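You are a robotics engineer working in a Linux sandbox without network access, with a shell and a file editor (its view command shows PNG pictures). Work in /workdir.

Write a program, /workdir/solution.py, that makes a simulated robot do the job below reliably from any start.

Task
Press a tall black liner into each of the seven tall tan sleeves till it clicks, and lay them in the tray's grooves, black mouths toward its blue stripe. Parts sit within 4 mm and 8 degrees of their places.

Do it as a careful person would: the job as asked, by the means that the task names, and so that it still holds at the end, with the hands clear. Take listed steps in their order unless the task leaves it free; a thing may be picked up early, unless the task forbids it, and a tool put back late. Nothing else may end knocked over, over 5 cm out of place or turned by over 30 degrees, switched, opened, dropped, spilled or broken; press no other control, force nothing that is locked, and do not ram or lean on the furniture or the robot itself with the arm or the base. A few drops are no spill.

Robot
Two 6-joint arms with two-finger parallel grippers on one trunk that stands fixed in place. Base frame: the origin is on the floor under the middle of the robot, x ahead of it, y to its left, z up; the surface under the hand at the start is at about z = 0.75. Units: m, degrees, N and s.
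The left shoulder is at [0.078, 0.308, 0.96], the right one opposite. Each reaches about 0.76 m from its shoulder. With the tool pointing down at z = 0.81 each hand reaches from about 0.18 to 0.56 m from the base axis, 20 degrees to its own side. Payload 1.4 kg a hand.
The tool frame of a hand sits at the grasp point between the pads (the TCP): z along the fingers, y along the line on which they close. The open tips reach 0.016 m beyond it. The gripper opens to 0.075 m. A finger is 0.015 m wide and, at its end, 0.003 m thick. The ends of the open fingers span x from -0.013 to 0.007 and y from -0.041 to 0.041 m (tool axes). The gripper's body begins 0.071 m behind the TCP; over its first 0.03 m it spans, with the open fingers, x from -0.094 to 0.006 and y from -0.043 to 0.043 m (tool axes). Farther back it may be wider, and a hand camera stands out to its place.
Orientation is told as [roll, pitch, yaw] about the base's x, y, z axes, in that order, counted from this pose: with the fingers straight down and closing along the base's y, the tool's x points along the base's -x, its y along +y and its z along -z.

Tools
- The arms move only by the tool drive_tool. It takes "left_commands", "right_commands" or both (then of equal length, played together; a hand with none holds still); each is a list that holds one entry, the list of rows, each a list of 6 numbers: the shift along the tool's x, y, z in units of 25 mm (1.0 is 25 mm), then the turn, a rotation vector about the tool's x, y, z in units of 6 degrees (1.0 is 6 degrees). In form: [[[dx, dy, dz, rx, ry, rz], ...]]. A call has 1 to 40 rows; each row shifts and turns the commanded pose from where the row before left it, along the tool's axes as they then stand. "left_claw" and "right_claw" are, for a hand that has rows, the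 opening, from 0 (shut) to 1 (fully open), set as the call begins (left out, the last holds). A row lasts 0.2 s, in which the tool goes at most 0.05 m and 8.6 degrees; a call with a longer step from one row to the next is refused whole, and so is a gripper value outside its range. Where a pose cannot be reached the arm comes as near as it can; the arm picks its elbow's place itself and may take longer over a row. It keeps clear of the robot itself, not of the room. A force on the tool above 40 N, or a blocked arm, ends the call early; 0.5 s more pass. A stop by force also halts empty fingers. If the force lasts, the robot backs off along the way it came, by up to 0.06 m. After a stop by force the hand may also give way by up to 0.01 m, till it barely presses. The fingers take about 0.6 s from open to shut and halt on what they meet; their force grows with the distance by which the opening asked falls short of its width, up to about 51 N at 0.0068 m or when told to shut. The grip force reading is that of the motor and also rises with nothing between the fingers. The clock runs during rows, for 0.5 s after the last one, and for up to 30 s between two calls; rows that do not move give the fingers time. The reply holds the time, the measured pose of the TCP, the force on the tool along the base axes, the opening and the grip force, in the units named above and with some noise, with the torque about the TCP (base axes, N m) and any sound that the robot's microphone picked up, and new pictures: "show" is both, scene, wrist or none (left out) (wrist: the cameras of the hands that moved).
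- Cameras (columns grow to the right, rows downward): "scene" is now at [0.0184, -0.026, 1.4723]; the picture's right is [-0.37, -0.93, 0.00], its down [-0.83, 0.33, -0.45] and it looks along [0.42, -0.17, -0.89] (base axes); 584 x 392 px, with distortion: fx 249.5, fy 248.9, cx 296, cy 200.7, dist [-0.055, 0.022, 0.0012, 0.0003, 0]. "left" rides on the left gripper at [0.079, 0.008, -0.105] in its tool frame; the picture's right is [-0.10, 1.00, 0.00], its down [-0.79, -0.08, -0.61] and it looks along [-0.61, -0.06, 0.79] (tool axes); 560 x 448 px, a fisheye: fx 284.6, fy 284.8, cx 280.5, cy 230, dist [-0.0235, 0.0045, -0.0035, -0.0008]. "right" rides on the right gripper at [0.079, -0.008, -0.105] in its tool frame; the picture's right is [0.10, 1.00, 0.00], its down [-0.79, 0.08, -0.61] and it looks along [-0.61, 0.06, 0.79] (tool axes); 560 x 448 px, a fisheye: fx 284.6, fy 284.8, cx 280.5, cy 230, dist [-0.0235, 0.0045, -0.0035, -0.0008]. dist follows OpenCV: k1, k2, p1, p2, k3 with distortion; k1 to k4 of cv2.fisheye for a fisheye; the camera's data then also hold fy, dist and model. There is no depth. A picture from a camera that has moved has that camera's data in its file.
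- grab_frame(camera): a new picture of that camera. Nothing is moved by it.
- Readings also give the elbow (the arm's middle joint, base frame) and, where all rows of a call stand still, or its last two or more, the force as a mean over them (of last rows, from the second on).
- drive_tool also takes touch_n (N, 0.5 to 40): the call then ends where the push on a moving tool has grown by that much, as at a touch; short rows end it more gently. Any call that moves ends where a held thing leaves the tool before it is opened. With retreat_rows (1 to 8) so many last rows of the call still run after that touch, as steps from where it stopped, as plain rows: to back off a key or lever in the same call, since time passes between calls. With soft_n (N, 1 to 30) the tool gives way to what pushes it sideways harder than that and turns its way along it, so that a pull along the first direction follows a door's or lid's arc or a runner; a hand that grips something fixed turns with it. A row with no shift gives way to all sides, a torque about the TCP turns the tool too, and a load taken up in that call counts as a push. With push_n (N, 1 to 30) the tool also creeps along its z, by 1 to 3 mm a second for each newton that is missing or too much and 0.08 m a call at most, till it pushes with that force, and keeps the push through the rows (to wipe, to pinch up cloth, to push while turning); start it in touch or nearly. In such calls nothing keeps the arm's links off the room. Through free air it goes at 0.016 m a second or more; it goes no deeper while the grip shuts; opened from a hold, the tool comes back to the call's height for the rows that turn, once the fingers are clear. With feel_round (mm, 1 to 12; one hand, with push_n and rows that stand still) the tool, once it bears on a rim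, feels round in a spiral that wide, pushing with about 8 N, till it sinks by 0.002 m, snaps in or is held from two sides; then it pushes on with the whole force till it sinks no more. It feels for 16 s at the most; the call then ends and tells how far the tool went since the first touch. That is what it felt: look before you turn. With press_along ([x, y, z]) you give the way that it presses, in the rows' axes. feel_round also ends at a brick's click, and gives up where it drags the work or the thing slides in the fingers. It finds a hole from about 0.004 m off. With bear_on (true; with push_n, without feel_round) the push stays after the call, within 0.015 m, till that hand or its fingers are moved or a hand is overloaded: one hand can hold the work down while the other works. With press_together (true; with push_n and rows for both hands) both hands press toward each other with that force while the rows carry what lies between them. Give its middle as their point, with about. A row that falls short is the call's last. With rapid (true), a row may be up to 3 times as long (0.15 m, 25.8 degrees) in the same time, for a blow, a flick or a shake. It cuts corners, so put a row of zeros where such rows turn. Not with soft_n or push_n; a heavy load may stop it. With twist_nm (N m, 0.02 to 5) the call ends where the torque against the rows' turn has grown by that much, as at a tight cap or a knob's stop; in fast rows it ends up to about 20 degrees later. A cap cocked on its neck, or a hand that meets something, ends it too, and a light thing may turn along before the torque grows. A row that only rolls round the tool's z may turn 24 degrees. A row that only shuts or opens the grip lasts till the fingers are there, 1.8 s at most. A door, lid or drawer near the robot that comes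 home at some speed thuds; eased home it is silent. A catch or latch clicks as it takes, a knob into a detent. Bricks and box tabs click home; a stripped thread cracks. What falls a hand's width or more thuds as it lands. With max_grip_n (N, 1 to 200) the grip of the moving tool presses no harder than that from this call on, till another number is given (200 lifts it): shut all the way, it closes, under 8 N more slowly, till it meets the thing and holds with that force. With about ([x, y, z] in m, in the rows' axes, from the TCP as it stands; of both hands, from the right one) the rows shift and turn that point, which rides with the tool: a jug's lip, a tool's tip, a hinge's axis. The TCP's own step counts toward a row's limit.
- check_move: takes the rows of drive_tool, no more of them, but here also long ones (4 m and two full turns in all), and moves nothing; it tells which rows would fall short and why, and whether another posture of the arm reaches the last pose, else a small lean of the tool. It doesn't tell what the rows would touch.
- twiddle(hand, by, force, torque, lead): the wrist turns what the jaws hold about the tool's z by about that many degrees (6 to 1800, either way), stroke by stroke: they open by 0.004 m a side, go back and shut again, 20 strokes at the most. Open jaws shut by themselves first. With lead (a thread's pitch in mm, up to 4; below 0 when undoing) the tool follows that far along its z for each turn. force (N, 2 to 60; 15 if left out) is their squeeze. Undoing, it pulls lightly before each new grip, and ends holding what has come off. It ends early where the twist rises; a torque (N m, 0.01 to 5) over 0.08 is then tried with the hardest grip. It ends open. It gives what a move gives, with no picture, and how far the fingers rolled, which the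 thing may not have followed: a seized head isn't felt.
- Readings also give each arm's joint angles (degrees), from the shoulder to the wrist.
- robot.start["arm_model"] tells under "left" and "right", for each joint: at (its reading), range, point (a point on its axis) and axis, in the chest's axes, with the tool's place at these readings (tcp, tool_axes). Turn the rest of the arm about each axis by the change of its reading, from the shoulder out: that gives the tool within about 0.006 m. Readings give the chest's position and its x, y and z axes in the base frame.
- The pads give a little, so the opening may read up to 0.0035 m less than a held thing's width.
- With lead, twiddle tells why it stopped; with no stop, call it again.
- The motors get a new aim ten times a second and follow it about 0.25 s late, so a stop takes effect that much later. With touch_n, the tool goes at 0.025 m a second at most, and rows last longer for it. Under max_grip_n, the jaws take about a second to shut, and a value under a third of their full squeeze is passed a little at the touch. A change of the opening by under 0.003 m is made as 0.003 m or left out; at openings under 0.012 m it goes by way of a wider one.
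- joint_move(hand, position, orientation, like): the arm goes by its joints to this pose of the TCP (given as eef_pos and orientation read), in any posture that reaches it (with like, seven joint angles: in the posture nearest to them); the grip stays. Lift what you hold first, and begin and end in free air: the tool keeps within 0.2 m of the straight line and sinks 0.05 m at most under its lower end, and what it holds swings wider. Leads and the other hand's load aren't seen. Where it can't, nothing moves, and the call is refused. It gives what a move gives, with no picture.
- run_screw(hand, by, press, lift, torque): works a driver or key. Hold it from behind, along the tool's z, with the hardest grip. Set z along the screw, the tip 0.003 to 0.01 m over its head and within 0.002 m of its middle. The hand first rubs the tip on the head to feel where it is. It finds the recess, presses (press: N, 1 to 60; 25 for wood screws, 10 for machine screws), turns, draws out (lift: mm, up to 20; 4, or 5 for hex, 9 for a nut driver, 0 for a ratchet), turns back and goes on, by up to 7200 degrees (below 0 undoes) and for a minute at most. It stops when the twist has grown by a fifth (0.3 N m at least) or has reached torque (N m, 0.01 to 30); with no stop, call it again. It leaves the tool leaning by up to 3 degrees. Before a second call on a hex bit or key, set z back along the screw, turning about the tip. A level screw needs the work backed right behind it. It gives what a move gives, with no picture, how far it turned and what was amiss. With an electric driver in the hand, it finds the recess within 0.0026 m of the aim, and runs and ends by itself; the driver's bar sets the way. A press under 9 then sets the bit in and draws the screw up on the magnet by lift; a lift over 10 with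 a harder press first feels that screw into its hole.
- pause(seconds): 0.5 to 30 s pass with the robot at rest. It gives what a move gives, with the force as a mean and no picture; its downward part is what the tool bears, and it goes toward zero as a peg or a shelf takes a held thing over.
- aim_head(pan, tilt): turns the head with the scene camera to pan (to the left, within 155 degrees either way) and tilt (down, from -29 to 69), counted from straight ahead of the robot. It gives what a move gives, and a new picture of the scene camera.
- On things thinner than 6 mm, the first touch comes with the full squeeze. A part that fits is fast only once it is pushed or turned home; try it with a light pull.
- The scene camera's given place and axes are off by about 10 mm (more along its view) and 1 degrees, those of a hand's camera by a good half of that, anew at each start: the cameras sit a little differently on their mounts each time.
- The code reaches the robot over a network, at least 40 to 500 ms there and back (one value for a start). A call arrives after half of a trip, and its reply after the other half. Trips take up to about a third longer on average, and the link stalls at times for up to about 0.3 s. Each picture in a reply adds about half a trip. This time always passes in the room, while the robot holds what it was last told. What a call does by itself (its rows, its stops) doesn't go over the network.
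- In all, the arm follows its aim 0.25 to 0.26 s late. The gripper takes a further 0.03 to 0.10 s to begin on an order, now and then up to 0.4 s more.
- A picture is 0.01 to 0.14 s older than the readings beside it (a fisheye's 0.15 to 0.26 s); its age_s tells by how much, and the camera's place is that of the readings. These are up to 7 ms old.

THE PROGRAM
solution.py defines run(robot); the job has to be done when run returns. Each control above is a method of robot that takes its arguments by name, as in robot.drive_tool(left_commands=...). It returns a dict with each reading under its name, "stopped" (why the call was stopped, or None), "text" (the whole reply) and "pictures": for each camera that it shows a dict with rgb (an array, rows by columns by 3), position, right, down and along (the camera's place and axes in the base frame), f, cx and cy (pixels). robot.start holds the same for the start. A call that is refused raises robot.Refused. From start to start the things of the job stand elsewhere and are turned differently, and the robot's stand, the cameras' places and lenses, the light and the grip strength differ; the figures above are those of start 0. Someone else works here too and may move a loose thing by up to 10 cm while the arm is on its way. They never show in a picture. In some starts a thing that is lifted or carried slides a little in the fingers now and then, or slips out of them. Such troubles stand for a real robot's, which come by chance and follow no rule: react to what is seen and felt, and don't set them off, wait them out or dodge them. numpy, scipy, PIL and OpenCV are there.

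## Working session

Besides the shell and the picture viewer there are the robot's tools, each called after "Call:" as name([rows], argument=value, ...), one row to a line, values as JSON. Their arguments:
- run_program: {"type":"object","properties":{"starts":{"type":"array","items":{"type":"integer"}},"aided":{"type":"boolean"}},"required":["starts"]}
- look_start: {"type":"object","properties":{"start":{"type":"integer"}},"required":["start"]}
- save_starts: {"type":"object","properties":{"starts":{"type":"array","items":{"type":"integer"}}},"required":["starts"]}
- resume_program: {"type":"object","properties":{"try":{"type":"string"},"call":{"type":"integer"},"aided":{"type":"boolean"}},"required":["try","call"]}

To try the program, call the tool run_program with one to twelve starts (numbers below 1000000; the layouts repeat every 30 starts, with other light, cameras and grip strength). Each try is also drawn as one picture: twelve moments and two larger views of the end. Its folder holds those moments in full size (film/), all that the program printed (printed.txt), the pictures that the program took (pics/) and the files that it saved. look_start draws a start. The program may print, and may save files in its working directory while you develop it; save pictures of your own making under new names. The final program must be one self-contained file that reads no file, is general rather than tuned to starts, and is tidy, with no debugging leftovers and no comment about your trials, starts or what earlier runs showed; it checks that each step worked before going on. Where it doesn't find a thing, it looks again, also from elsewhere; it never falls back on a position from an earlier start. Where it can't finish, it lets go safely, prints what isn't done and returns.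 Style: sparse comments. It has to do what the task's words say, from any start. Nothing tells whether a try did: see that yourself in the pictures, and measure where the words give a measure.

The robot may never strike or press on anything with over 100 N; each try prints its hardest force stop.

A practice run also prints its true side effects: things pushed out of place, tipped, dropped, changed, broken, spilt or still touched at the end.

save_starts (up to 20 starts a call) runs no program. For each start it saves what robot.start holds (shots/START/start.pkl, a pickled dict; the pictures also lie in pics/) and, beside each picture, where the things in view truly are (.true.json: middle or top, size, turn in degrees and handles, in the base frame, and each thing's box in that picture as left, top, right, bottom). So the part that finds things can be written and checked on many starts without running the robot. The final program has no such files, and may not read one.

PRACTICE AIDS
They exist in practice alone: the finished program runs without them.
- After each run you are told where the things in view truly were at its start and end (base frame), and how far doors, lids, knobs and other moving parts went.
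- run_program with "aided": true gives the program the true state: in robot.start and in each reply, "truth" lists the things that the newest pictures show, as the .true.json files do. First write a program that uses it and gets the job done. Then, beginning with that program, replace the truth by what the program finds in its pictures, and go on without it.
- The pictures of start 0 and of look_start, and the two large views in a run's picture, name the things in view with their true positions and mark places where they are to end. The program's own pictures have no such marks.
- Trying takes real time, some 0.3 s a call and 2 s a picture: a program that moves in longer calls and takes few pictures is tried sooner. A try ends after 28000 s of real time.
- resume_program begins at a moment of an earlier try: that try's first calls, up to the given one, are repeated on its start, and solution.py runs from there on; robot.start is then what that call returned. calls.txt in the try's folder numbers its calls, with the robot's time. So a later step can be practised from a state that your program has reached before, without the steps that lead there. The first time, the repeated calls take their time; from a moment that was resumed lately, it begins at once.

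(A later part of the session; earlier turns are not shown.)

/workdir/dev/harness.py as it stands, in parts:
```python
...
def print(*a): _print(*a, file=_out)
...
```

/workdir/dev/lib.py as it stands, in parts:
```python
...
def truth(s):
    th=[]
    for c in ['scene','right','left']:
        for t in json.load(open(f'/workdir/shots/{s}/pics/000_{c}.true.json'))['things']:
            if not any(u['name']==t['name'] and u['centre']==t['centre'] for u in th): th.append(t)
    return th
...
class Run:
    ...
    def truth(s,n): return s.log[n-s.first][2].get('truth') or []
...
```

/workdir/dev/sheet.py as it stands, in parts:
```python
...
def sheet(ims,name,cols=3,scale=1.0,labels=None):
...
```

```bash
cd /workdir; cat src/m7_job.py
```

```text
# ---------------------------------------------------------------- handling the parts

SQUEEZE = 25
GRIPPED = np.array([0.0015, 0.0003, 0.0025, 0.015, 0.015, 0.015])
SLIDING = np.array([0.006, 0.0003, 0.003, 0.015, 0.15, 0.015])
NESTED = np.array([0.0004, 0.0004, 0.001, 0.01, 0.01, 0.5])
SLIDES = grid([0, -0.007, 0.007, -0.014, 0.014], [0], [0], [0], [0, -0.2, 0.2, -0.4, 0.4], [0])[1:]
ROLLED = grid([-0.008, 0, 0.008], [-0.008, 0, 0.008], [0], [0], [0], [0])
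ENTRY = [(-0.004, 0.005, 1), (-0.004, -0.004, 1), (0.005, -0.007, 1), (0.002, -0.011, 0)]
STIFFNESS = np.array([80, 80, 80, 40, 10, 10])


class Hands(Planner):
    def glance(self, arm, just_taken=False):
        """A look that objects if something in view isn't where it was."""
        view = self.look(arm)
        if view.changed:
            raise Trouble('something on the table has been moved')
        if arm.held:
            self.watch(arm, view, just_taken)
        return view

    def watch(self, arm, view, just_taken):
        """Checks the held part's seat in the fingers. One camera tells little of its distance."""
        part, hidden = arm.held.moved(view.tool), self.room.hider()
        sight = unit(part.centre - view.T[:3, 3])
        across = unit(np.cross(view.tool[:3, 1], sight))
        axes = np.stack([across, np.cross(sight, across), sight], 1)
        if just_taken:
            part.refit([view], hidden, GRIPPED, axes=axes)
        trial, belied = part.moved(), part.belied(view, hidden)
        slid = (belied >= 3 and trial.refit([view], hidden, SLIDING, SLIDES, axes, 0.7)
                and trial.belied(view, hidden) < belied / 2)
        arm.held.take_pose((trial if slid else part).moved(inverse(view.tool)))
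        note('held', part.agreement([view], hidden), belied, arm.held.centre * 1e3, arm.held.axis, 'SLID' * bool(slid))
        if slid:
            raise Slid(f'the {part.shape.name} slid in the fingers')

    def confirm(self, part, view):
        """Measures a part that rests where it is taken to be, and weighs anew which end is its mouth."""
        hidden = self.room.hider(part)
        before = part.centre
        doubt, nudges, least = (NESTED, (), 0.45) if self.room.in_nest(part) else (RESTING, ROLLED, 0.6)
        if not part.refit([view], hidden, doubt, nudges, least=least):
            note('not confirmed', part.agreement([view], hidden))
            return False
        part.sureness += part.mouthiness([view], hidden)
        note('confirmed', part.shape.name, part.agreement([view], hidden), (part.centre - before) * 1e3, part.mouthiness([view], hidden))
        if part.sureness < 0:
            part.axis, part.sureness = -part.axis, -part.sureness
        return True

    def check_others(self, view, skip=None):
        for part in self.room.parts:
            trial, hidden = part.moved(), self.room.hider(part)
            if part is not skip and norm(part.centre - view.T[:3, 3]) < 0.28 and trial.agreement([view], hidden)[0] > 0.75:
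                if not trial.refit([view], hidden, RESTING, ROLLED, least=0.45):
                    note('missing', part.shape.name, part.centre * 1e3)
                    raise Trouble(f'a {part.shape.name} has been moved')
                if norm(trial.centre - part.centre) > 0.004:
                    note('shifted', part.shape.name, part.centre * 1e3, (trial.centre - part.centre) * 1e3)
                    part.take_pose(trial)

    def hover(self, arm, T, claw=None, part=None):
        self.travel(arm, arm.joints_for(T)[0], claw=claw, pace=0.7 if arm.held else 1, look=True)
        view = self.glance(arm)
        self.check_others(view, part)
        return view

    def descend(self, arm, T, below):
        for height in (0.012, 0.004):
            arm.line(shifted(T, height * UP), 0.3)
        for _ in range(2):
            if norm(arm.off(T)[:2]) > 0.0012:
                arm.line(shifted(T, 0.003 * UP), 0.3)
        arm.line(shifted(T, -below * UP), 0.2)
        note('down', arm.off(T) * 1e3)

    def pick(self, arm, part, grip, T, width, spread):
        opening, above, axis = min(width + spread, JAW), shifted(T, HOVER * UP), part.axis
        wide = min(width + 0.028, JAW)
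        roomy = arm.gaps(arm.joints_for(above)[0], wide, other=False).min() > 0.004
        part.failures += 1
        if not self.confirm(part, self.hover(arm, above, wide if roomy else opening, part)) and part.failures < 3:
            raise Trouble(f'the {part.shape.name} is not where it was')
        T = nearest_stance(part, grip, T)
        if self.room.seated(part) or part.axis @ axis < 0 or arm.gaps(arm.joints_for(T)[0], opening, (part,), other=False).min() < -0.002:
            return
        arm.line(shifted(T, 0.03 * UP), claw=opening)
        self.descend(arm, T, 0.0015 * (spread < SPREADS[0]))
        arm.call(rest_rows(2), claw=0, max_grip_n=SQUEEZE)
        note('closed', arm.opening())
        if not -0.004 < arm.opening() - width < 0.005:
            arm.call(rest_rows(2), claw=min(arm.opening() + 0.012, JAW))
            raise Trouble(f'the {part.shape.name} was missed')
        held = part.moved(inverse(arm.tool()))
        level = np.array([1, 0, 1] if width < 0.04 else [0, 1, 0])
        arm.held = Part(part.shape, held.centre * [1, 0, 1], held.axis * level, True, part.sureness)
        arm.width = arm.opening()
        self.room.parts.remove(part)
        arm.line(shifted(T, HOVER * UP), rest=2, show='wrist')
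        self.glance(arm, just_taken=True)

    def release(self, arm, part):
        """Lets go, draws back upward and gives the picture from there."""
        arm.held = None
        arm.call(rest_rows(2), claw=arm.width + 0.011)
        self.room.parts.append(part)
        T = arm.tool()
        arm.line(shifted(T, 0.025 * UP), 0.35)
        arm.line(shifted(T, HOVER * UP), claw=arm.width + 0.025, rest=2, show='wrist')
        return self.glance(arm)

    def lay(self, arm, place, T):
        def stance():
            return nearest_stance(place.part(), grip_of(arm.held), T)

        self.hover(arm, shifted(T, 0.035 * UP))
        arm.line(shifted(stance(), 0.014 * UP), 0.4, rest=2, show='wrist')
        self.glance(arm)
        self.descend(arm, stance(), 0.002)
        goal = place.part()
        part = goal.shape.resting(goal.centre, goal.axis, self.room.floor(goal.centre))
        part.sureness = arm.held.sureness
        if not self.confirm(part, self.release(arm, part)):
            raise Trouble(f'the {part.shape.name} did not stay where it was put')

    def put_down(self, arm):
        """Lowers the held part onto free mat in whatever pose it has, with the fingers downward, and lets go."""
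        spots = np.array([part.centre for parts, _ in self.layovers(arm.held.shape, []) for part in parts[::9]]).reshape(-1, 3)
        hand = about(UP, TURNS) @ DOWNWARD
        height = max(0.018, arm.held.hull()[:, 2].max() + 0.001)
        T = pose(hand, spots[:, None] * [1, 1, 0] + (TABLE + height) * UP).reshape(-1, 4, 4)
        cost = arm.appraise(T, arm.width + 0.011)
        if np.isfinite(cost).any():
            self.travel(arm, arm.joints_for(shifted(T[cost.argmin()], HOVER * UP))[0], pace=0.7)
            self.descend(arm, T[cost.argmin()], 0)
        arm.held = None
        arm.call(rest_rows(2), claw=arm.width + 0.011)

    def enter(self, arm, place, T):
        """Brings the held part's end into a hole: tilted, against the far wall, and then upright."""
        shape = arm.held.shape
        sign = (-1, 1)[np.argmin(self.entries(arm, T[None], place.part(), place.depth, arm.width + 0.009))]
        lean = unit(np.cross(sign * T[:3, 1], UP))

        def stance(ahead, height, tilted):
            axis = np.cos(TILT * tilted) * UP + np.sin(TILT * tilted) * lean
            tip = place.part().at(place.depth - shape.half) + ahead * lean + height * UP
            return nearest_stance(Part(shape, tip + shape.half * axis, axis), grip_of(arm.held), T)

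        def tip():
            return arm.held.moved(arm.tool()).at(-shape.half) - place.part().at(place.depth - shape.half)

        self.hover(arm, stance(-0.004, 0.028, 1))
        for _ in range(3):
            arm.line(stance(-0.004, 0.011, 1), 0.3, rest=2, show='wrist')
            self.glance(arm)
            poses = [stance(*step) for step in ENTRY] + [stance(0, -place.depth - 0.002, 0)]
            for _ in range(3):
                arm.line(poses[0], 0.3)
                if norm(arm.off(poses[0])) < 0.0012:
                    break
            trace = [tip()]
            for A, B in zip(poses, poses[1:]):
                arm.line(arm.tool() @ inverse(A) @ B, 0.15)
                trace.append(tip())
            note('entry', *[np.array([lean, np.cross(UP, lean), UP]) @ t * 1e3 for t in trace])
            if tip()[2] < 0.0045 - place.depth:
                return True
            arm.line(shifted(arm.tool(), (0.014 - tip()[2]) * UP), 0.3)
        return False

    def press(self, case):
        """Bears on the collar with both fingertips, ever harder, till the liner snaps in."""
        leans = np.array([0, -10, 10, -20, 20]) * DEG
        touch = np.array([[0.0015 + 0.0055 * np.sign(a), 0, 0.016] for a in leans])
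        hands = inverse(pose(about(EY, leans), touch))
        options = pose(p=case.at(CASE.half + 0.001)) @ pose(about(UP, TURNS) @ DOWNWARD)[:, None] @ hands
        costs = np.array([arm.appraise(options, 0.014, (case,)) + np.abs(leans) for arm in self.arms])
        costs += case.failures * self.rng.uniform(0, 1, costs.shape)
        case.failures += 1
        if np.isinf(costs.min()):
            raise Trouble('the nest cannot be reached from above')
        a, turn, k = np.unravel_index(np.argmin(costs), costs.shape)
        arm, T, before = self.arms[a], options[turn, k], case.centre
        if not self.confirm(case, self.hover(arm, shifted(T, 0.02 * UP), 0.034, case)) and case.failures < 3:
            raise Trouble('the case is not in the nest')
        arm.call(rest_rows(2), claw=0.014)
        self.descend(arm, shifted(T, (case.centre - before) * [1, 1, 0]), 0.002)
        q = arm.joints()
        tips = carried(forward(q + 1e-6 * np.vstack([np.zeros(6), np.eye(6)])), touch[None, k])[:, 0]
        give, force = -(tips[1:] - tips[0])[:, 2] / 1e-6 / STIFFNESS, 0
        try:
            while force < 44 and 'snap' not in self.sounds:
                force += 4
                arm.run(forward(q + np.outer(np.linspace(force - 4, force, 4), give)))
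            note('pressed', force, arm.reply[arm.side + '_ft_force'], self.sounds)
            arm.run(forward(q + np.outer(np.linspace(force, 0, 4 + force // 4), give)))
        finally:
            arm.line(shifted(arm.tool(), 0.025 * UP), 0.4)
        if 'snap' not in self.sounds:
            raise Trouble('the liner did not click')


# ---------------------------------------------------------------- the job

class Job(Hands):
    def holder(self):
        return next((arm for arm in self.arms if arm.held), None)

    def nested(self):
        return next(filter(self.room.in_nest, self.room.parts), None)

    def places(self, shape):
        room, nested = self.room, self.nested()
        if shape is CASE:
            height = GROOVE_FLOOR + CASE.bed + 0.004 - room.tray.top
            places = [Place(Part(CASE, [x, -0.0007, height], -EY), room.tray) for x in GROOVES]
            return [p for p in places if all(part.distance(p.part().at(np.linspace(-0.02, 0.02, 5))).min() > 0.013
                                             for part in room.parts if part.shape is not CASE or room.seated(part))]
        if shape is SLEEVE and not nested:
            return [Place(Part(SLEEVE, (NEST_FLOOR + SLEEVE.half - room.nest.top) * UP, UP), room.nest, 0.01)]
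        if shape is LINER and nested and nested.shape is SLEEVE and nested.axis[2] > 0:
            x, y, _ = np.clip(carried(inverse(room.nest.frame()), nested.centre[None])[0] / 2, -0.0008, 0.0008)
            height = NEST_FLOOR + 2 * SLEEVE.half - 0.016 + LINER.half - room.nest.top
            return [Place(Part(LINER, [x, y, height], UP), room.nest, 0.016)]
        return []

    def survey(self):
        """Looks the whole bench over with both hands, and again from elsewhere while parts are missing."""
        room, seen, holder = self.room, np.zeros(len(BENCH)), self.holder()
        arms, views = [arm for arm in self.arms if arm is not holder], []
        for _ in range(3):
            for arm in arms:
                for _ in range(6 // len(arms)):
                    q = self.vantage(arm, BENCH, 0.35 ** seen + 0.01)
                    self.travel(arm, q, claw=JAW, look=True)
                    views.append(self.look(arm))
                    seen += self.in_sight(arm, q, BENCH)
            if room.take_stock(views, holder and holder.held.shape):
                break

    def deliver(self, arm):
        shape = arm.held.shape
        places, grips = self.places(shape), Grips([grip_of(arm.held)], [0], arm.width)
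        cost, place, T = self.ways(arm, grips, places * (arm.held.failures == 0), self.detours(shape, places))[0]
        if np.isinf(cost):
            cost, place, T = self.ways(arm, grips, [], self.layovers(shape, [UP, -UP]))[0]
        note('deliver', cost, place.part().centre * 1e3, place.part().axis, arm.joints_for(T)[0] / DEG)
        if np.isinf(cost):
            self.put_down(arm)
            raise Trouble(f'the {shape.name} could not be set down flat')
        if not place.depth:
            return self.lay(arm, place, T)
        if not self.enter(arm, place, T):
            arm.held.failures = 1
            raise Trouble(f'the {shape.name} did not go in')
        if shape is LINER:
            self.room.parts.remove(self.nested())
            self.sounds.clear()
            self.room.cases += 1
        part = (CASE if shape is LINER else SLEEVE).resting(self.room.nest.where, UP, NEST_FLOOR)
        part.sureness = 0.3
        if not self.confirm(part, self.release(arm, part)) or part.axis[2] < 0:
            self.room.parts.remove(part)
            raise Trouble(f'the {shape.name} does not sit in the nest as it should')

    def step(self):
        """Does what is due next; gives False when nothing is left to do."""
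        room, nested = self.room, self.nested()
        if self.holder():
            self.deliver(self.holder())
            return True
        if nested and nested.shape is CASE and 'snap' not in self.sounds:
            self.press(nested)
            return True
        parts = [p for p in room.parts if p.shape is CASE and not room.seated(p)]
        if not parts and nested:
            parts = [p for p in room.parts if p.shape is LINER] if self.places(LINER) else [nested]
        elif not parts:
            parts = [p for p in room.parts if p.shape is SLEEVE]
        if not parts:
            return False
        cost, plan = self.choose(parts, self.places(parts[0].shape))
        note('fetch', cost, plan[0].side, plan[1].shape.name, plan[1].centre * 1e3, plan[1].axis, 'grip', plan[2][:3, 2], plan[2][:3, 3] * 1e3, plan[4], plan[0].joints_for(plan[3])[0] / DEG)
        self.pick(*plan)
        return True

    def finished(self):
        return sum(map(self.room.seated, self.room.parts))

    def back_off(self):
        for arm in self.arms:
            if arm.tool()[2, 3] < TABLE + 0.11:
                arm.line(shifted(arm.tool(), 0.04 * UP), 0.4)

    def work(self, unsure=True):
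        troubles = 0
        for _ in range(300):
            try:
                if not self.calibration.ready:
                    self.back_off()
                    unsure = not self.room.take_stock(self.calibrate(), None)
                if unsure:
                    self.back_off()
                    self.survey()
                    if self.finished() == WANTED:
                        return
                unsure = not self.step()
                troubles += unsure
            except Slid as slid:
                print(slid)
                unsure = False
            except (Trouble, self.refused) as trouble:
                print(f'{trouble}; looking again')
                troubles, unsure = troubles + (1 if self.calibration.ready else 8), True
            if troubles > 20:
                return

    def wind_up(self):
        for arm in self.arms:
            try:
                if arm.held:
                    self.put_down(arm)
                self.back_off()
                self.park(arm)
            except (Trouble, self.refused) as trouble:
                print(trouble)
        if self.finished() == WANTED:
            print(f'All {WANTED} cases lie in their grooves.')
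        else:
            print(f'Not done: only {self.finished()} of {WANTED} sleeves have a liner and lie in a groove.')


def run(robot):
    job = Job(robot)
    job.work()
    job.wind_up()
```

```bash
cd /workdir/dev; cat harness.py common.py x10.py lib.py sumup.sh sub.py h3.py
```

```text
# ---- dev only
import pickle, time, traceback, os, copy
np.set_printoptions(suppress=True, precision=2, linewidth=200)


_L = []
class Logged:
    def __init__(self, robot, first=0):
        _L[:] = [self]
        self.r, self.start, self.Refused, self.n = robot, robot.start, robot.Refused, first
        self.log = [('start', {}, self.strip(robot.start))]
        self.truth, self.looks, self.first = robot.start.get('truth'), {}, first

    def strip(self, rep):
        return dict(rep, pictures={c: {k: v for k, v in p.items() if k != 'rgb'} for c, p in (rep.get('pictures') or {}).items()})

    def __getattr__(self, name):
        def call(**k):
            self.n += 1
            rep = getattr(self.r, name)(**k)
            self.log.append((name, k, self.strip(rep)))
            if rep.get('pictures') and 'truth' in rep: self.truth = rep['truth']
            return rep
        return call

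    def save(self):
        pickle.dump(self.log, open('log.pkl', 'wb')); pickle.dump(self.looks, open('looks.pkl', 'wb'))


def dump(team):
    P = lambda p: p and (p.shape.name, {k: v for k, v in vars(p).items() if k != 'shape'})
    C, room = team.calibration, team.room
    return dict(arms=[(a.errors, a.nominal_mount, a.slack, P(a.held), a.shoulder) for a in team.arms], C=(C.mean, C.covariance, C.latest),
                where=[f.where for f in [*room.fixtures, room.dish]], parts=[P(p) for p in room.parts], mat=room.mat, clutter=room.clutter,
                rng=team.rng.bit_generator.state, more=([(a.width, a.lag) for a in team.arms], room.cases, set(team.sounds)))


def restore(team, d):
    def P(x):
        if not x: return None
        p = Part(globals()[x[0].upper()], x[1]['centre'], x[1]['axis']); vars(p).update(x[1]); return p
    for a, (e, m, s, h, sh) in zip(team.arms, d['arms']): a.errors, a.nominal_mount, a.slack, a.held, a.shoulder = e, m, s, P(h), sh
    C, room = team.calibration, team.room
    C.mean, C.covariance, C.latest = d['C']; C.ready = True
    for f, w in zip([*room.fixtures, room.dish], d['where']): f.where = w
    room.parts, room.mat, room.clutter = [P(p) for p in d['parts']], d['mat'], d['clutter']
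    team.rng.bit_generator.state = d['rng']
    if 'more' in d:
        for a, (w, l) in zip(team.arms, d['more'][0]): a.width, a.lag = w, l
        room.cases = d['more'][1]; team.sounds.update(d['more'][2])


def checkpoint(team, L):
    pickle.dump(dump(team), open(f'state{L.n}.pkl', 'wb'))


_out = open('out.txt', 'w', buffering=1)
_print = print
def print(*a): _print(*a, file=_out)
def report_error(): _out.write(traceback.format_exc()); _print(traceback.format_exc()[-400:])
def note(*a):
    print(f'[{_L[0].n if _L else 0}]', *[np.round(x, 2).tolist() if isinstance(x, (float, np.ndarray, tuple)) else x for x in a])
def fmt(x): return np.round(x, 2)


def resumed(robot, run, call, start=0):
    L = Logged(robot, call)
    L.start = pickle.load(open(f'/workdir/shots/{start}/start.pkl', 'rb'))
    team = Job(L); restore(team, pickle.load(open(f'/workdir/runs/{run}/state{call}.pkl', 'rb')))
    for a in team.arms: a.reply = dict(robot.start, pictures={})
    return L, team


def choose(team, arm, part, target, grips, gap=0.012, skip2=()):
    opening = 2 * part.shape.waist + gap
    A, B = stances(part, grips), stances(target, grips)
    a, b = arm.appraise(A, opening, (part,)), arm.appraise(B, opening - 0.004, skip2 + (part,))
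    total = a.min(1) + b.min(1)
    print('plan', fmt(a.min(1)), fmt(b.min(1)))
    g = np.argmin(total)
    return grips[g], A[g, a[g].argmin()], opening, total[g]


def to_target(team, arm, target, skip=(), hover=HOVER):
    B = stances(target, grip_of(arm.held))
    b = arm.appraise(B, arm.opening() + 0.008, skip)
    print('place cost', b.min())
    assert np.isfinite(b.min())
    T = B[b.argmin()]
    team.travel(arm, arm.joints_for(shifted(T, hover * UP))[0], pace=0.7, look=True)
    return T


def tell(L, team, what, at=(0.43, -0.09), r=0.03):
    for t in L.truth:
        if norm(np.array(t['centre'][:2]) - at) < r: print('   truth', what, t['name'], t['centre'], 'tilt', t['tilt'], 'yaw', t['yaw'], t['foot_top_z'])


def overlay(view, parts, fixtures, name, centre, half=70, k=4):
    img = cv2.resize(view.rgb.clip(0, 255).astype(np.uint8), None, fx=k, fy=k, interpolation=cv2.INTER_CUBIC)
    img = (255 * (img / 255.) ** 0.75).astype(np.uint8)
    img[cv2.resize(view.unmasked, None, fx=k, fy=k) < 0.5, 2] //= 2
    def dots(p, c):
        for u in view.pixels(p): cv2.circle(img, tuple(np.round((u + 0.5) * k - 0.5).astype(int).tolist()), 2, c, -1)
    for p in parts:
        o = p.shape.outline(p.centre, p.axis, view.T[:3, 3]); dots(o[0], (0, 255, 0))
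    for f in fixtures: dots(carried(f.frame(), f.points), (255, 0, 0))
    u, v = (view.pixels(centre[None])[0] * k).astype(int)
    img = cv2.copyMakeBorder(img, *[half * k] * 4, 0)[v:v + 2 * half * k, u:u + 2 * half * k]
    cv2.imwrite(name + '.png', img[::-1, ::-1, ::-1])


def stereo(team, arm, name=None):
    a = team.look(arm); b = team.look(arm.other); a.place()
    part = arm.held.moved(a.tool)
    r = part.fit([a, b], team.room.hider(), np.array([.005, .005, .005, .1, .1, .1]), reaches=(0.004, 0.002, 0.001))
    held = part.moved(inverse(a.tool))
    print('stereo', fmt(r), 'held', held.centre * 1e3, held.axis * 100, 'was', arm.held.centre * 1e3, arm.held.axis * 100, 'tip', (part.at(-part.shape.half) - team.room.nest.frame()[:3, 3]) * 1e3)
    arm.held = held
    if name:
        for v in (a, b): overlay(v, [part], team.room.fixtures, f'{name}_{v.arm.side}', part.at(-0.02))
    return a, b


def spy(team, L):
    """prints what the truth says of each part that has moved"""
    step, look, last = team.step, team.look, []
    def report():
        new = []
        for t in L.truth or []:
            if ('tall' in t['name'] or 'tray' in t['name'] or 'rack' in t['name']):
                if not any(u['name'] == t['name'] and norm(np.subtract(u['centre'], t['centre'])) < 0.0025 for u in last):
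                    if last: print('      truth', t['name'][-6:], t['centre'], 'tilt', t['tilt'], 'yaw', t['yaw'])
                    new.append(t)
        last.extend(new)
    def spied():
        report()
        checkpoint(team, L); print(f'--- step at call {L.n} clock {team.right.reply["clock"]} cpu {time.process_time():.0f}')
        return step()
    def looked(arm):
        d = copy.deepcopy(dict(dump(team), mat=None, clutter=None))
        view = look(arm); L.looks[L.n] = arm.side, d
        return view
    team.step, team.look = spied, looked
    survey = team.survey
    def surveyed():
        survey()
        print('surveyed', team.room.cases, [(p.shape.name[0], *np.round(p.centre[:2] * 1e3).astype(int).tolist()) for p in team.room.parts])
    team.survey = surveyed


def run(robot):
    if robot.start['clock'] > 0:
        L, team = resumed(robot, *RESUME)
    else:
        L = Logged(robot); team = Job(L)
    spy(team, L)
    try:
        team.work(UNSURE)
        team.wind_up()
        print('finished', team.finished(), 'calls', L.n, 'clock', team.right.reply['clock'], 'cpu', time.process_time())
    except Exception:
        report_error()
    L.save()
import sys,pickle,glob,time,json
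src=''.join(open(f).read() for f in sorted(glob.glob('/workdir/src/m*.py')))
open('/tmp/joined.py','w').write(src)
exec(compile(src,'/tmp/joined.py','exec'))
np.set_printoptions(suppress=True,precision=2,linewidth=200)
from sheet import sheet
def truth(s):
    th=[]
    for c in ['scene','right','left']:
        for t in json.load(open(f'/workdir/shots/{s}/pics/000_{c}.true.json'))['things']:
            if not any(u['name']==t['name'] and u['centre']==t['centre'] for u in th): th.append(t)
    return th
_h=open('/workdir/dev/harness.py').read()
exec(_h[:_h.index("_out = open")]); exec(open('/workdir/dev/common.py').read())
fmt=lambda x: np.round(x,2)
VERBOSE=[0]
def note(*a):
    if VERBOSE[0]: print(*[np.round(x, 2).tolist() if isinstance(x, (float, np.ndarray, tuple)) else x for x in a])
class Dummy:
    def __init__(s,start): s.start=start; s.Refused=RuntimeError
def load_team(state,start=0,reply=None,cls=None):
    team=(cls or Job)(Dummy(pickle.load(open(f'/workdir/shots/{start}/start.pkl','rb')))); restore(team,pickle.load(open(f'/workdir/runs/{state}','rb')))
    if reply:
        for a in team.arms: a.reply=reply
    return team
def log_of(run): return pickle.load(open(glob.glob(f'/workdir/runs/{run}*/log.pkl')[0],'rb'))
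def full_log(run):
    """the log with the pictures put back"""
    d=glob.glob(f'/workdir/runs/{run}*')[0]; log=log_of(run)
    metas=[(f,json.load(open(f))) for f in sorted(glob.glob(d+'/pics/*.json')) if 'true' not in f]
    for n,k,r in log[1:]:
        for c,p in r['pictures'].items():
            for f,m in metas:
                if f.endswith(c+'.json') and np.allclose(m['position'],p['position'],atol=1e-6) and abs(m.get('age_s',0)-p.get('age_s',0))<1e-6:
                    p['rgb']=cv2.imread(f[:-4]+'png')[...,::-1].copy()
    return log
def show(view,parts=(),fixtures=(),k=2):
    img=cv2.resize(view.rgb.clip(0,255).astype(np.uint8),None,fx=k,fy=k,interpolation=cv2.INTER_CUBIC)
    img[cv2.resize(view.free,None,fx=k,fy=k)<.5,2]//=2
    def dots(p,c):
        for u in view.pixels(p): cv2.circle(img,tuple(np.round((u+.5)*k-.5).astype(int).tolist()),max(1,k//2),c,-1)
    for p in parts:
        o=p.shape.outline(p.centre,p.axis,view.T[:3,3]); dots(o[0],(0,255,0))
    for f in fixtures:
        if f.where is not None: dots(carried(f.frame(),f.points),(255,0,0))
    return img[::-1,::-1]
def survey_of(run):
    """team, views and truth of a run of x1"""
    d=glob.glob(f'/workdir/runs/{run}')[0]; s=int(d.split('start')[-1])
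    log=full_log(run); st=sorted(glob.glob(d+'/state*.pkl'),key=lambda f:int(f.split('state')[-1][:-4]))[0]
    start=dict(log[0][2]); team=Job(Dummy(start)); restore(team,pickle.load(open(st,'rb')))
    views=[]
    for side,i,slack in pickle.load(open(d+'/views.pkl','rb')):
        arm=getattr(team,side)
        for a in team.arms: a.reply=log[i][2]
        v=View(arm,log[i][2],arm.other.pieces()); v.slack=slack; v.place(); views.append(v)
    return team,views,all_truth(log)
def all_truth(log):
    th=[]
    for n,k,r in log:
        for t in r.get('truth') or []:
            if not any(u['name']==t['name'] and norm(np.subtract(u['centre'],t['centre']))<.004 for u in th): th.append(t)
    return th
def to_true(room,th):
    """rigid motion from the program's frame to the true one"""
    a,b=[],[]
    for f,n in((room.tray,'striped'),(room.rack,'liner rack')):
        t=[t for t in th if t['name'].startswith(n)][-1]
        for s in(-1,1):
            p=f.where[:2]+s*.1*heading(f.where[2])[:2]; d=heading(t['yaw']*DEG)[:2]; d=d*np.sign(d@heading(f.where[2])[:2])
            a.append(p); b.append(np.array(t['centre'][:2])+s*.1*d)
    a,b=np.array(a),np.array(b); A,B=a-a.mean(0),b-b.mean(0)
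    R=about(UP,np.arctan2(np.sum(A[:,0]*B[:,1]-A[:,1]*B[:,0]),np.sum(A*B)))
    return pose(R,np.r_[b.mean(0)-R[:2,:2]@a.mean(0),0])
def compare(room,th,verbose=True):
    T=to_true(room,th); out=[]
    for t in th:
        if 'tall' not in t['name']: continue
        ps=[p.moved(T) for p in room.parts if (p.shape is LINER)==('liner' in t['name'])]
        p=min(ps,key=lambda p:norm(p.centre-t['centre']))
        e=(p.centre-t['centre'])*1e3
        ang=(np.degrees(np.arctan2(p.axis[1],p.axis[0]))-t['yaw']+180)%360-180 if t['tilt']>45 else 0
        out.append((t['name'][-6:],np.abs(e).max(),ang,np.degrees(np.arccos(p.axis[2]))-t['tilt']))
    return out
class Run:
    """replays the looks of a run of x10"""
    def __init__(s,name):
        s.dir=glob.glob(f'/workdir/runs/{name}')[0]; s.start=int(s.dir.split('start')[-1])
        s.log=pickle.load(open(s.dir+'/log.pkl','rb')); s.looks=pickle.load(open(s.dir+'/looks.pkl','rb'))
        s.first=int(open(s.dir+'/out.txt').read().split('[')[1].split(']')[0])-1 if s.log[0][2]['clock']>0 else 0
        s.files={}
        for f in glob.glob(s.dir+'/pics/*.json'):
            if 'true' not in f:
                m=json.load(open(f)); s.files[(f.split('_')[-1][:-5],tuple(np.round(m['position'],5)),round(m.get('age_s',0),3))]=f[:-4]+'png'
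        s.states=sorted(int(f.split('state')[-1][:-4]) for f in glob.glob(s.dir+'/state*.pkl'))
        s.begin=s.log[0][2] if not s.first else pickle.load(open(f'/workdir/shots/{s.start}/start.pkl','rb'))
    def reply(s,n):
        r=dict(s.log[n-s.first][2]); r['pictures']={c:dict(p,rgb=cv2.imread(s.files[c,tuple(np.round(p['position'],5)),round(p.get('age_s',0),3)])[...,::-1].copy()) for c,p in r['pictures'].items()}
        return r
    def state(s,n):
        n=max([k for k in s.states if k<=n] or s.states[:1]); return pickle.load(open(f'{s.dir}/state{n}.pkl','rb'))
    def team(s,n):
        team=Job(Dummy(s.begin)); st=s.state(n)
        restore(team,dict(copy.deepcopy(s.looks[n][1]),mat=st['mat'],clutter=st['clutter']) if n in s.looks else st)
        for a in team.arms: a.reply=s.reply(n)
        return team
    def at(s,n):
        team=s.team(n); arm=getattr(team,s.looks[n][0]); v=VERBOSE[0]; VERBOSE[0]=0; view=team.look(arm); VERBOSE[0]=v
        return team,arm,view
    def truth(s,n): return s.log[n-s.first][2].get('truth') or []
    def latest(s,n,name):
        for k in [*range(n,s.first-1,-1),*range(n,s.first+len(s.log))]:
            for t in s.truth(k):
                if t['name'].startswith(name): return t
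    def to_true(s,room,n): return to_true(room,[s.latest(n,'striped'),s.latest(n,'liner rack')])
def crop(v,parts,hid,k=3,half=75,centre=None,fixtures=()):
    img=cv2.resize(v.rgb.clip(0,255).astype(np.uint8),None,fx=k,fy=k,interpolation=cv2.INTER_CUBIC); img=(255*(img/255.)**.8).astype(np.uint8)
    dots=[(u,(255,0,0),1) for f in fixtures for u in v.pixels(carried(f.frame(),f.points))]
    for p in parts:
        pts,seen,found,pix,_=p.marks(v,3,hid)
        dots+=[(u,(0,255,0),2) for u in v.pixels(pts[seen])]+[(u,(255,0,255),1) for u in pix[found]]
    for u,c,r in dots: cv2.circle(img,tuple(np.round((u+.5)*k-.5).astype(int).tolist()),r,c,-1)
    u,w=np.clip((v.pixels((parts[0].centre if centre is None else centre)[None])[0]*k).astype(int),0,[560*k,448*k])
    return cv2.copyMakeBorder(img,*[half*k]*4,0)[w:w+2*half*k,u:u+2*half*k][::-1,::-1]
#!/bin/sh
for d in /workdir/runs/$1_*; do echo "== $(basename $d): picks $(grep -c '] closed' $d/out.txt) snaps $(grep -c "pressed.*snap" $d/out.txt) surveys $(grep -c ^surveyed $d/out.txt) $(grep ^finished $d/out.txt | cut -c1-48)"
awk '/^\[[0-9]+\]/{n=$1} /^[A-Za-z]/ && !/^surveyed|^finished|^All/{print "   " n " " $0} /\] (shifted|missing)/{print "   " $0}' $d/out.txt | cut -c1-150; done
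def sub(f,a,b):
    f='/workdir/src/'+f if '/' not in f else f
    s=open(f).read(); assert s.count(a)==1,(f,a,s.count(a)); open(f,'w').write(s.replace(a,b))
def cut(f,a,b,new):
    f='/workdir/src/'+f if '/' not in f else f
    s=open(f).read(); i=s.index(a); j=s.index(b,i) if b else len(s); open(f,'w').write(s[:i]+new+s[j:])
# replays whole carries with the present code: false slides, errors, and recovery from made-up slides
from lib import *
from multiprocessing import Pool
import os
def one(name):
    R=Run(name); held=None; out=[]; rows=[]; rec=[]; rng=np.random.default_rng(1)
    for n,(side,d) in sorted(R.looks.items()):
        if not d['arms'][side=='left'][3]:
            if not any(a[3] for a in d['arms']): held=None
            continue
        team,arm,v=R.at(n); T=R.to_true(team.room,n); fresh=held is None
        if not fresh: arm.held=held
        try: team.watch(arm,v,fresh); slid=''
        except Slid: slid='SLID'
        held=arm.held.moved(); p=held.moved(v.tool).moved(T); c=p.centre-(p.shape is CASE)*.0015*p.axis
        t=min([t for t in R.truth(n) if ('liner' if p.shape is LINER else 'sleeve') in t['name'] and 'tall' in t['name']],key=lambda t:norm(c-t['centre']),default=None)
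        if t is None or norm(c-t['centre'])>.03: continue
        e=turned(inverse(T@v.tool),c-t['centre'])*1e3; tilt=np.degrees(np.arccos(abs(p.axis[2])))-min(t['tilt'],180-t['tilt'])
        b=held.moved(v.tool).belied(v,team.room.hider())
        rows.append([('sleeve','liner','case').index(p.shape.name),*e,tilt])
        if slid or norm(e)>4.5 or abs(tilt)>4 or b>=3: out.append(f'{name}:{n} {"*"*fresh} {p.shape.name} err {fmt(e)} tilt {tilt:.0f} belied {b} {slid}')
        if len(sys.argv)>2 and not fresh and n%3==0 and abs(held.axis[1])<.5:
            # a slide along the axis and a turn about the pads
            ang=rng.normal()*8*DEG; M=pose(about(EY,ang),held.axis*rng.normal()*.004); M[:3,3]+=np.array([0,0,.008])-about(EY,ang)@[0,0,.008]
            arm.held=held.moved(M); E=np.array([-.028,.028]); before=norm(arm.held.at(E)-held.at(E)).max()
            try: team.watch(arm,v,False)
            except Slid: pass
            rec.append([rows[-1][0],before*1e3,norm(arm.held.at(E)-held.at(E)).max()*1e3,abs(unit(held.centre-arm.mount()[:3,3])@held.axis),n])
    return out,rows,rec
if __name__=='__main__':
    names=[os.path.basename(d) for d in sorted(glob.glob(f'/workdir/runs/{sys.argv[1]}*')) if os.path.getsize(d+'/looks.pkl')>1000]
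    res=Pool(2).map(one,names)
    for r in res: print('\n'.join(r[0][:14]))
    A=np.array([x for r in res for x in r[1]]); B=np.array([x for r in res for x in r[2]])
    for k in range(3):
        a=A[A[:,0]==k,1:]; print(('sleeve','liner','case')[k],len(a),'mean',a.mean(0),'sd',a.std(0))
        for lo,hi in((0,.8),(.8,1)) if len(B) else ():
            b=B[(B[:,0]==k)&(B[:,1]>3)&(B[:,3]>lo)&(B[:,3]<=hi)]
            if len(b): print('    view',lo,len(b),'slide quartiles',np.percentile(b[:,1],[25,50,75,95]),'left',np.percentile(b[:,2],[25,50,75,95]),'worse',np.mean(b[:,2]>b[:,1]+1))
```

```bash
cd /workdir; cat runs/026_start7/out.txt | head -30; ls runs/026_start7 runs/026_start7/pics | head -40; cat lay.py | head -30; cd dev; cat x1.py a10.py sheet.py
```

```text
the tray, the rack and the nest could not be made out; looking again
the tray, the rack and the nest could not be made out; looking again
the tray, the rack and the nest could not be made out; looking again
Not done: only 0 of 7 sleeves have a liner and lie in a groove.
finished 0 calls 62 clock 264.1 cpu 99.313417206
runs/026_start7:
calls.txt
film
film.png
log.pkl
looks.pkl
out.txt
pics
printed.txt
solution.py

runs/026_start7/pics:
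000_left.json
000_left.png
000_right.json
000_right.png
000_scene.json
000_scene.png
002_right.json
002_right.png
003_right.json
003_right.png
005_right.json
005_right.png
006_right.json
006_right.png
008_right.json
008_right.png
009_right.json
009_right.png
011_right.json
011_right.png
012_right.json
012_right.png
014_right.json
014_right.png
015_right.json
015_right.png
017_right.json
017_right.png
import json,pickle,numpy as np
import sys
for s in range(40):
    th=[]
    for c in ['scene','right','left']:
        for t in json.load(open(f'shots/{s}/pics/000_{c}.true.json'))['things']:
            if not any(u['name']==t['name'] and u['centre']==t['centre'] for u in th): th.append(t)
    d=pickle.load(open(f'shots/{s}/start.pkl','rb'))
    sc=d['pictures']['scene']
    print('==',s,'cam',sc['position'],sc['rgb'].shape,sc['f'],'head' if 'head pan, tilt' in d else '', 'R',d['right_eef_pos'],'L',d['left_eef_pos'], d['pictures']['right']['rgb'].shape,d['pictures']['right']['f'],d['pictures']['right']['model'])
    for n in sorted(set(t['name'] for t in th)):
        print('  ',n,' '.join('(%.3f %.3f %.3f y%d t%d)'%(*t['centre'],t['yaw'],t['tilt']) for t in th if t['name']==n))


def run(robot):
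    L = Logged(robot)
    try:
        team = Job(L); C = team.calibration
        pictures = []
        picture = team.picture
        def logged(arm):
            v = picture(arm); v.index = len(L.log) - 1; return v
        team.picture = logged
        t0 = time.process_time()
        views = team.calibrate()
        print('cpu', time.process_time() - t0)
        pickle.dump([(v.arm.side, v.index, v.slack) for v in views], open('views.pkl', 'wb'))
        for v in views:
            print(v.arm.side, (v.joints / DEG).round(), {C.fixtures.index(f): np.round(r, 2).tolist() for f, r in C.mark(v, 2, C.known()).items()}, v.slack / DEG)
        for a in team.arms: print(a.errors * np.r_[[1e3] * 3, [1 / DEG] * 9, [1e3] * 3, [1 / DEG] * 7])
        room = team.room
        room.find_dish(views); room.seek(views); room.chart(views)
        print([None if f.where is None else f.where * [1e3, 1e3, 1 / DEG] for f in [*room.fixtures, room.dish]])
        for p in room.parts: print('  ', p.shape.name, p.centre * 1e3, p.axis, round(p.sureness, 2))
        print('cpu', time.process_time() - t0)
        checkpoint(team, L)
    except Exception:
        report_error()
    L.save()
# survey against truth, all saved layouts, in parallel
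from lib import *
from multiprocessing import Pool
def one(s):
    team,views,th=survey_of(f'023_start{s}'); room=team.room; room.parts=[]
    t=time.process_time(); ok=room.take_stock(views,None); t=time.process_time()-t
    T=to_true(room,th); rows=[]
    for p in room.parts:
        q=p.moved(T); u=min([u for u in th if 'tall' in u['name'] and ('liner' in u['name'])==(p.shape is LINER)],key=lambda u:norm(q.centre-u['centre']))
        ch=best_views(views,p); hid=room.hider(p)
        # single views, freely along the ray
        depth=[]
        for v in ch[:3]:
            r=p.moved(np.eye(4)); iv,sh=r.fit([v],hid,np.array([.02,.02,.02,.03,.03,.03]),reaches=(.002,.0015))
            if iv>.8: depth.append((r.centre-p.centre)@unit(v.T[:3,3]-p.centre)/norm(v.T[:3,3]-p.centre)*100)
        want=u['yaw']+(180 if p.shape is LINER else -90)
        ang=(np.degrees(np.arctan2(q.axis[1],q.axis[0]))-want+90)%180-90 if u['tilt']>45 else 0
        rows.append([s,(p.shape is LINER)*2+(not p.stands()),*((q.centre-u['centre'])*1e3),ang,p.agreement(ch,hid)[1],p.sureness,np.mean(depth) if depth else np.nan])
    return ok,t,np.array(rows)
if __name__=='__main__':
    S=[2,3,4,5,6,8,9,10,11]
    R=Pool(5).map(one,S)
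    print([r[0] for r in R],[round(r[1],1) for r in R])
    A=np.vstack([r[2] for r in R]); A=A[A[:,0]!=8]
    for k,n in((0,'standing sleeve'),(1,'lying sleeve'),(3,'lying liner')):
        B=A[A[:,1]==k]; print(n,len(B),'rms',np.sqrt((B[:,2:6]**2).mean(0)),'max',np.abs(B[:,2:6]).max(0),'share',fmt(B[:,6].mean()),fmt(B[:,6].min()),'sure',fmt(B[:,7].min()),'nearer %',fmt(np.nanmean(B[:,8])),fmt(np.nanstd(B[:,8])))
import pickle,sys,numpy as np,cv2
def pics(run):
    log=pickle.load(open(f'/workdir/runs/{run}/log.pkl','rb'))
    out=[]
    for i,(n,k,r) in enumerate(log):
        for c,p in (r.get('pictures') or {}).items(): out.append((i,c,p))
    return out
def sheet(ims,name,cols=3,scale=1.0,labels=None):
    ims=[cv2.resize(np.ascontiguousarray(i),None,fx=scale,fy=scale,interpolation=cv2.INTER_CUBIC if scale>1 else cv2.INTER_AREA) for i in ims]
    h=max(i.shape[0] for i in ims); w=max(i.shape[1] for i in ims)
    rows=(len(ims)+cols-1)//cols
    W=np.zeros((rows*h,cols*w,3),np.uint8)
    for k,i in enumerate(ims):
        if i.ndim==2: i=np.dstack([i]*3)
        i=i.copy()
        if labels: cv2.putText(i,str(labels[k]),(4,16),0,0.55,(255,255,0),2)
        W[k//cols*h:k//cols*h+i.shape[0],k%cols*w:k%cols*w+i.shape[1]]=i
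    cv2.imwrite(f'/workdir/view/{name}.png',W[...,::-1])
```

```bash
cd /workdir/dev; cat > l1.py <<'E'
from lib import *
for s in range(30):
    th=truth(s); g=lambda n:[t for t in th if t['name'].startswith(n)]
    print(s,[(n[:4],np.round(np.array(t['centre'][:2])*1e3).astype(int).tolist(),t['yaw']) for n in('striped','liner rack') for t in g(n)[:1]], len([t for t in th if 'tall' in t['name']]), sorted({t['name'] for t in th if 'tall' not in t['name']}-{'striped tray'})[:6])
E
OMP_NUM_THREADS=1 python l1.py | cut -c1-230
```

```text
0 [('stri', [238, -129], -91.0), ('line', [440, -275], -90.0)] 14 ['liner rack', 'striped grooved tray']
1 [('stri', [284, -41], -87.0), ('line', [440, -325], -90.0)] 14 ['liner rack', 'striped grooved tray']
2 [('stri', [264, 67], -95.0), ('line', [440, -175], -90.0)] 14 ['liner rack', 'striped grooved tray']
3 [('stri', [335, -140], -90.0), ('line', [490, -325], -90.0)] 14 ['liner rack', 'striped grooved tray']
4 [('stri', [258, 14], 104.0)] 14 ['black hose plug', 'striped grooved tray']
5 [('stri', [276, 20], -89.0), ('line', [440, -175], -90.0)] 14 ['liner rack', 'striped grooved tray']
6 [('stri', [347, 13], -86.0), ('line', [540, -175], -90.0)] 14 ['liner rack', 'striped grooved tray']
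7 [('stri', [203, -29], -83.0)] 14 ['grey sleeve tray', 'striped grooved tray']
8 [('stri', [249, -72], -86.0), ('line', [440, -225], -90.0)] 14 ['liner rack', 'striped grooved tray']
9 [('stri', [335, -140], -90.0)] 14 ['silver punch plate', 'striped grooved tray']
10 [('stri', [341, 50], -85.0)] 14 ['green hose plug', 'striped grooved tray']
11 [('stri', [256, 1], 79.0)] 14 ['grey sleeve tray', 'striped grooved tray']
12 [('stri', [340, -86], -92.0), ('line', [490, -275], -90.0)] 14 ['liner rack', 'striped grooved tray']
13 [('stri', [362, -37], 92.0), ('line', [540, -275], -90.0)] 14 ['liner rack', 'striped grooved tray']
14 [('stri', [303, 27], 106.0)] 14 ['grey sleeve tray', 'striped grooved tray']
15 [('stri', [288, -86], -101.0), ('line', [490, -225], -90.0)] 14 ['liner rack', 'striped grooved tray']
16 [('stri', [335, -140], -90.0)] 14 ['silver punch plate', 'striped grooved tray']
17 [('stri', [291, 25], 88.0), ('line', [440, -175], -90.0)] 14 ['liner rack', 'striped grooved tray']
18 [('stri', [261, 13], -92.0), ('line', [440, -175], -90.0)] 14 ['liner rack', 'striped grooved tray']
19 [('stri', [358, 86], -89.0)] 14 ['green hose plug', 'striped grooved tray']
20 [('stri', [323, -7], -85.0), ('line', [490, -225], -90.0)] 14 ['liner rack', 'striped grooved tray']
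21 [('stri', [326, 103], -87.0), ('line', [490, -175], -90.0)] 13 ['liner rack', 'silver punch plate', 'striped grooved tray']
22 [('stri', [283, 49], -81.0), ('line', [446, -215], -79.0)] 14 ['liner rack', 'striped grooved tray']
23 [('stri', [287, -13], -90.0), ('line', [440, -225], -90.0)] 14 ['liner rack', 'striped grooved tray']
24 [('stri', [313, -56], -87.0)] 14 ['green hose plug', 'striped grooved tray']
25 [('stri', [285, 141], -91.0)] 14 ['grey sleeve tray', 'striped grooved tray']
26 [('stri', [314, -138], -90.0), ('line', [490, -325], -90.0)] 14 ['liner rack', 'striped grooved tray']
27 [('stri', [223, -99], 85.0), ('line', [390, -225], -90.0)] 14 ['liner rack', 'striped grooved tray']
28 [('stri', [267, -60], 89.0), ('line', [440, -275], -90.0)] 14 ['liner rack', 'striped grooved tray']
29 [('stri', [285, -40], -90.0)] 14 ['grey sleeve tray', 'striped grooved tray']
```

```bash
cd /workdir/dev; cat > l2.py <<'E'
from lib import *
fs=sorted(glob.glob('/workdir/runs/026_start7/pics/*_right.png'))[:12]
sheet([cv2.imread(f)[::-1,::-1,::-1] for f in fs],'a',4,.7,[f[-13:-10] for f in fs])
E
OMP_NUM_THREADS=1 python l2.py
```

```text
(no output)
```

View /workdir/view/a.png

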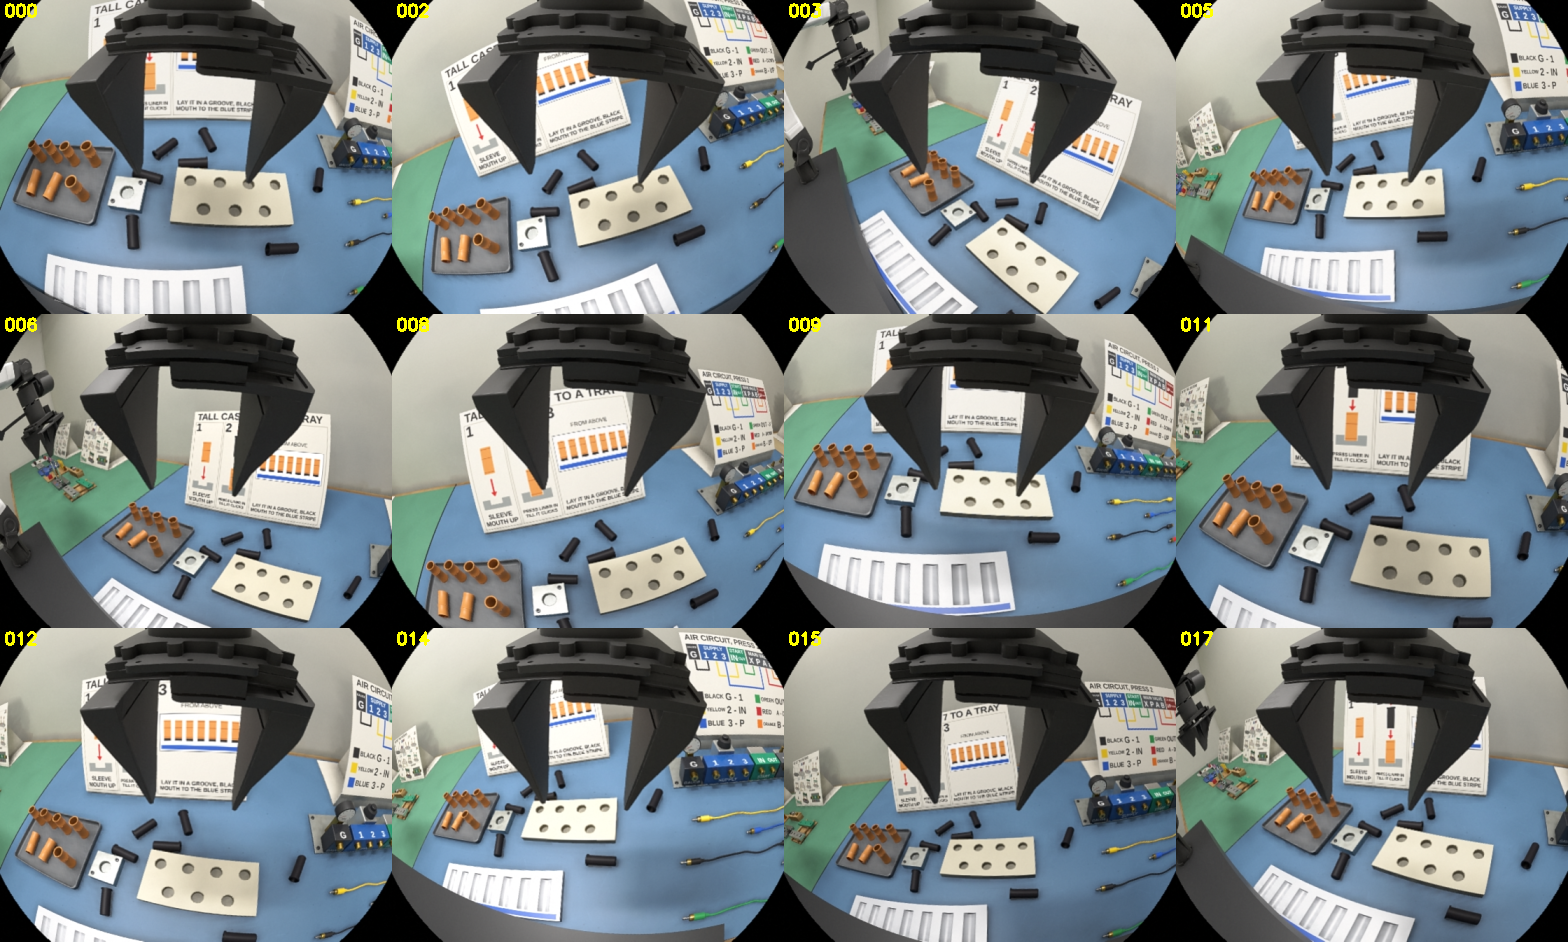

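```bash
cd /workdir/dev; ls ../runs/026_start7/film; cat > l2.py <<'E'
from lib import *
fs=sorted(glob.glob('/workdir/runs/026_start7/film/*'))
sheet([cv2.imread(f)[...,::-1] for f in [fs[0],fs[5],fs[-1],'/workdir/shots/7/pics/000_scene.png']],'a',2,1)
E
OMP_NUM_THREADS=1 python l2.py
```

```text
00_0s.png
01_25s.png
02_38s.png
03_62s.png
04_81s.png
05_109s.png
06_124s.png
07_149s.png
08_174s.png
09_206s.png
10_231s.png
11_264s.png
```

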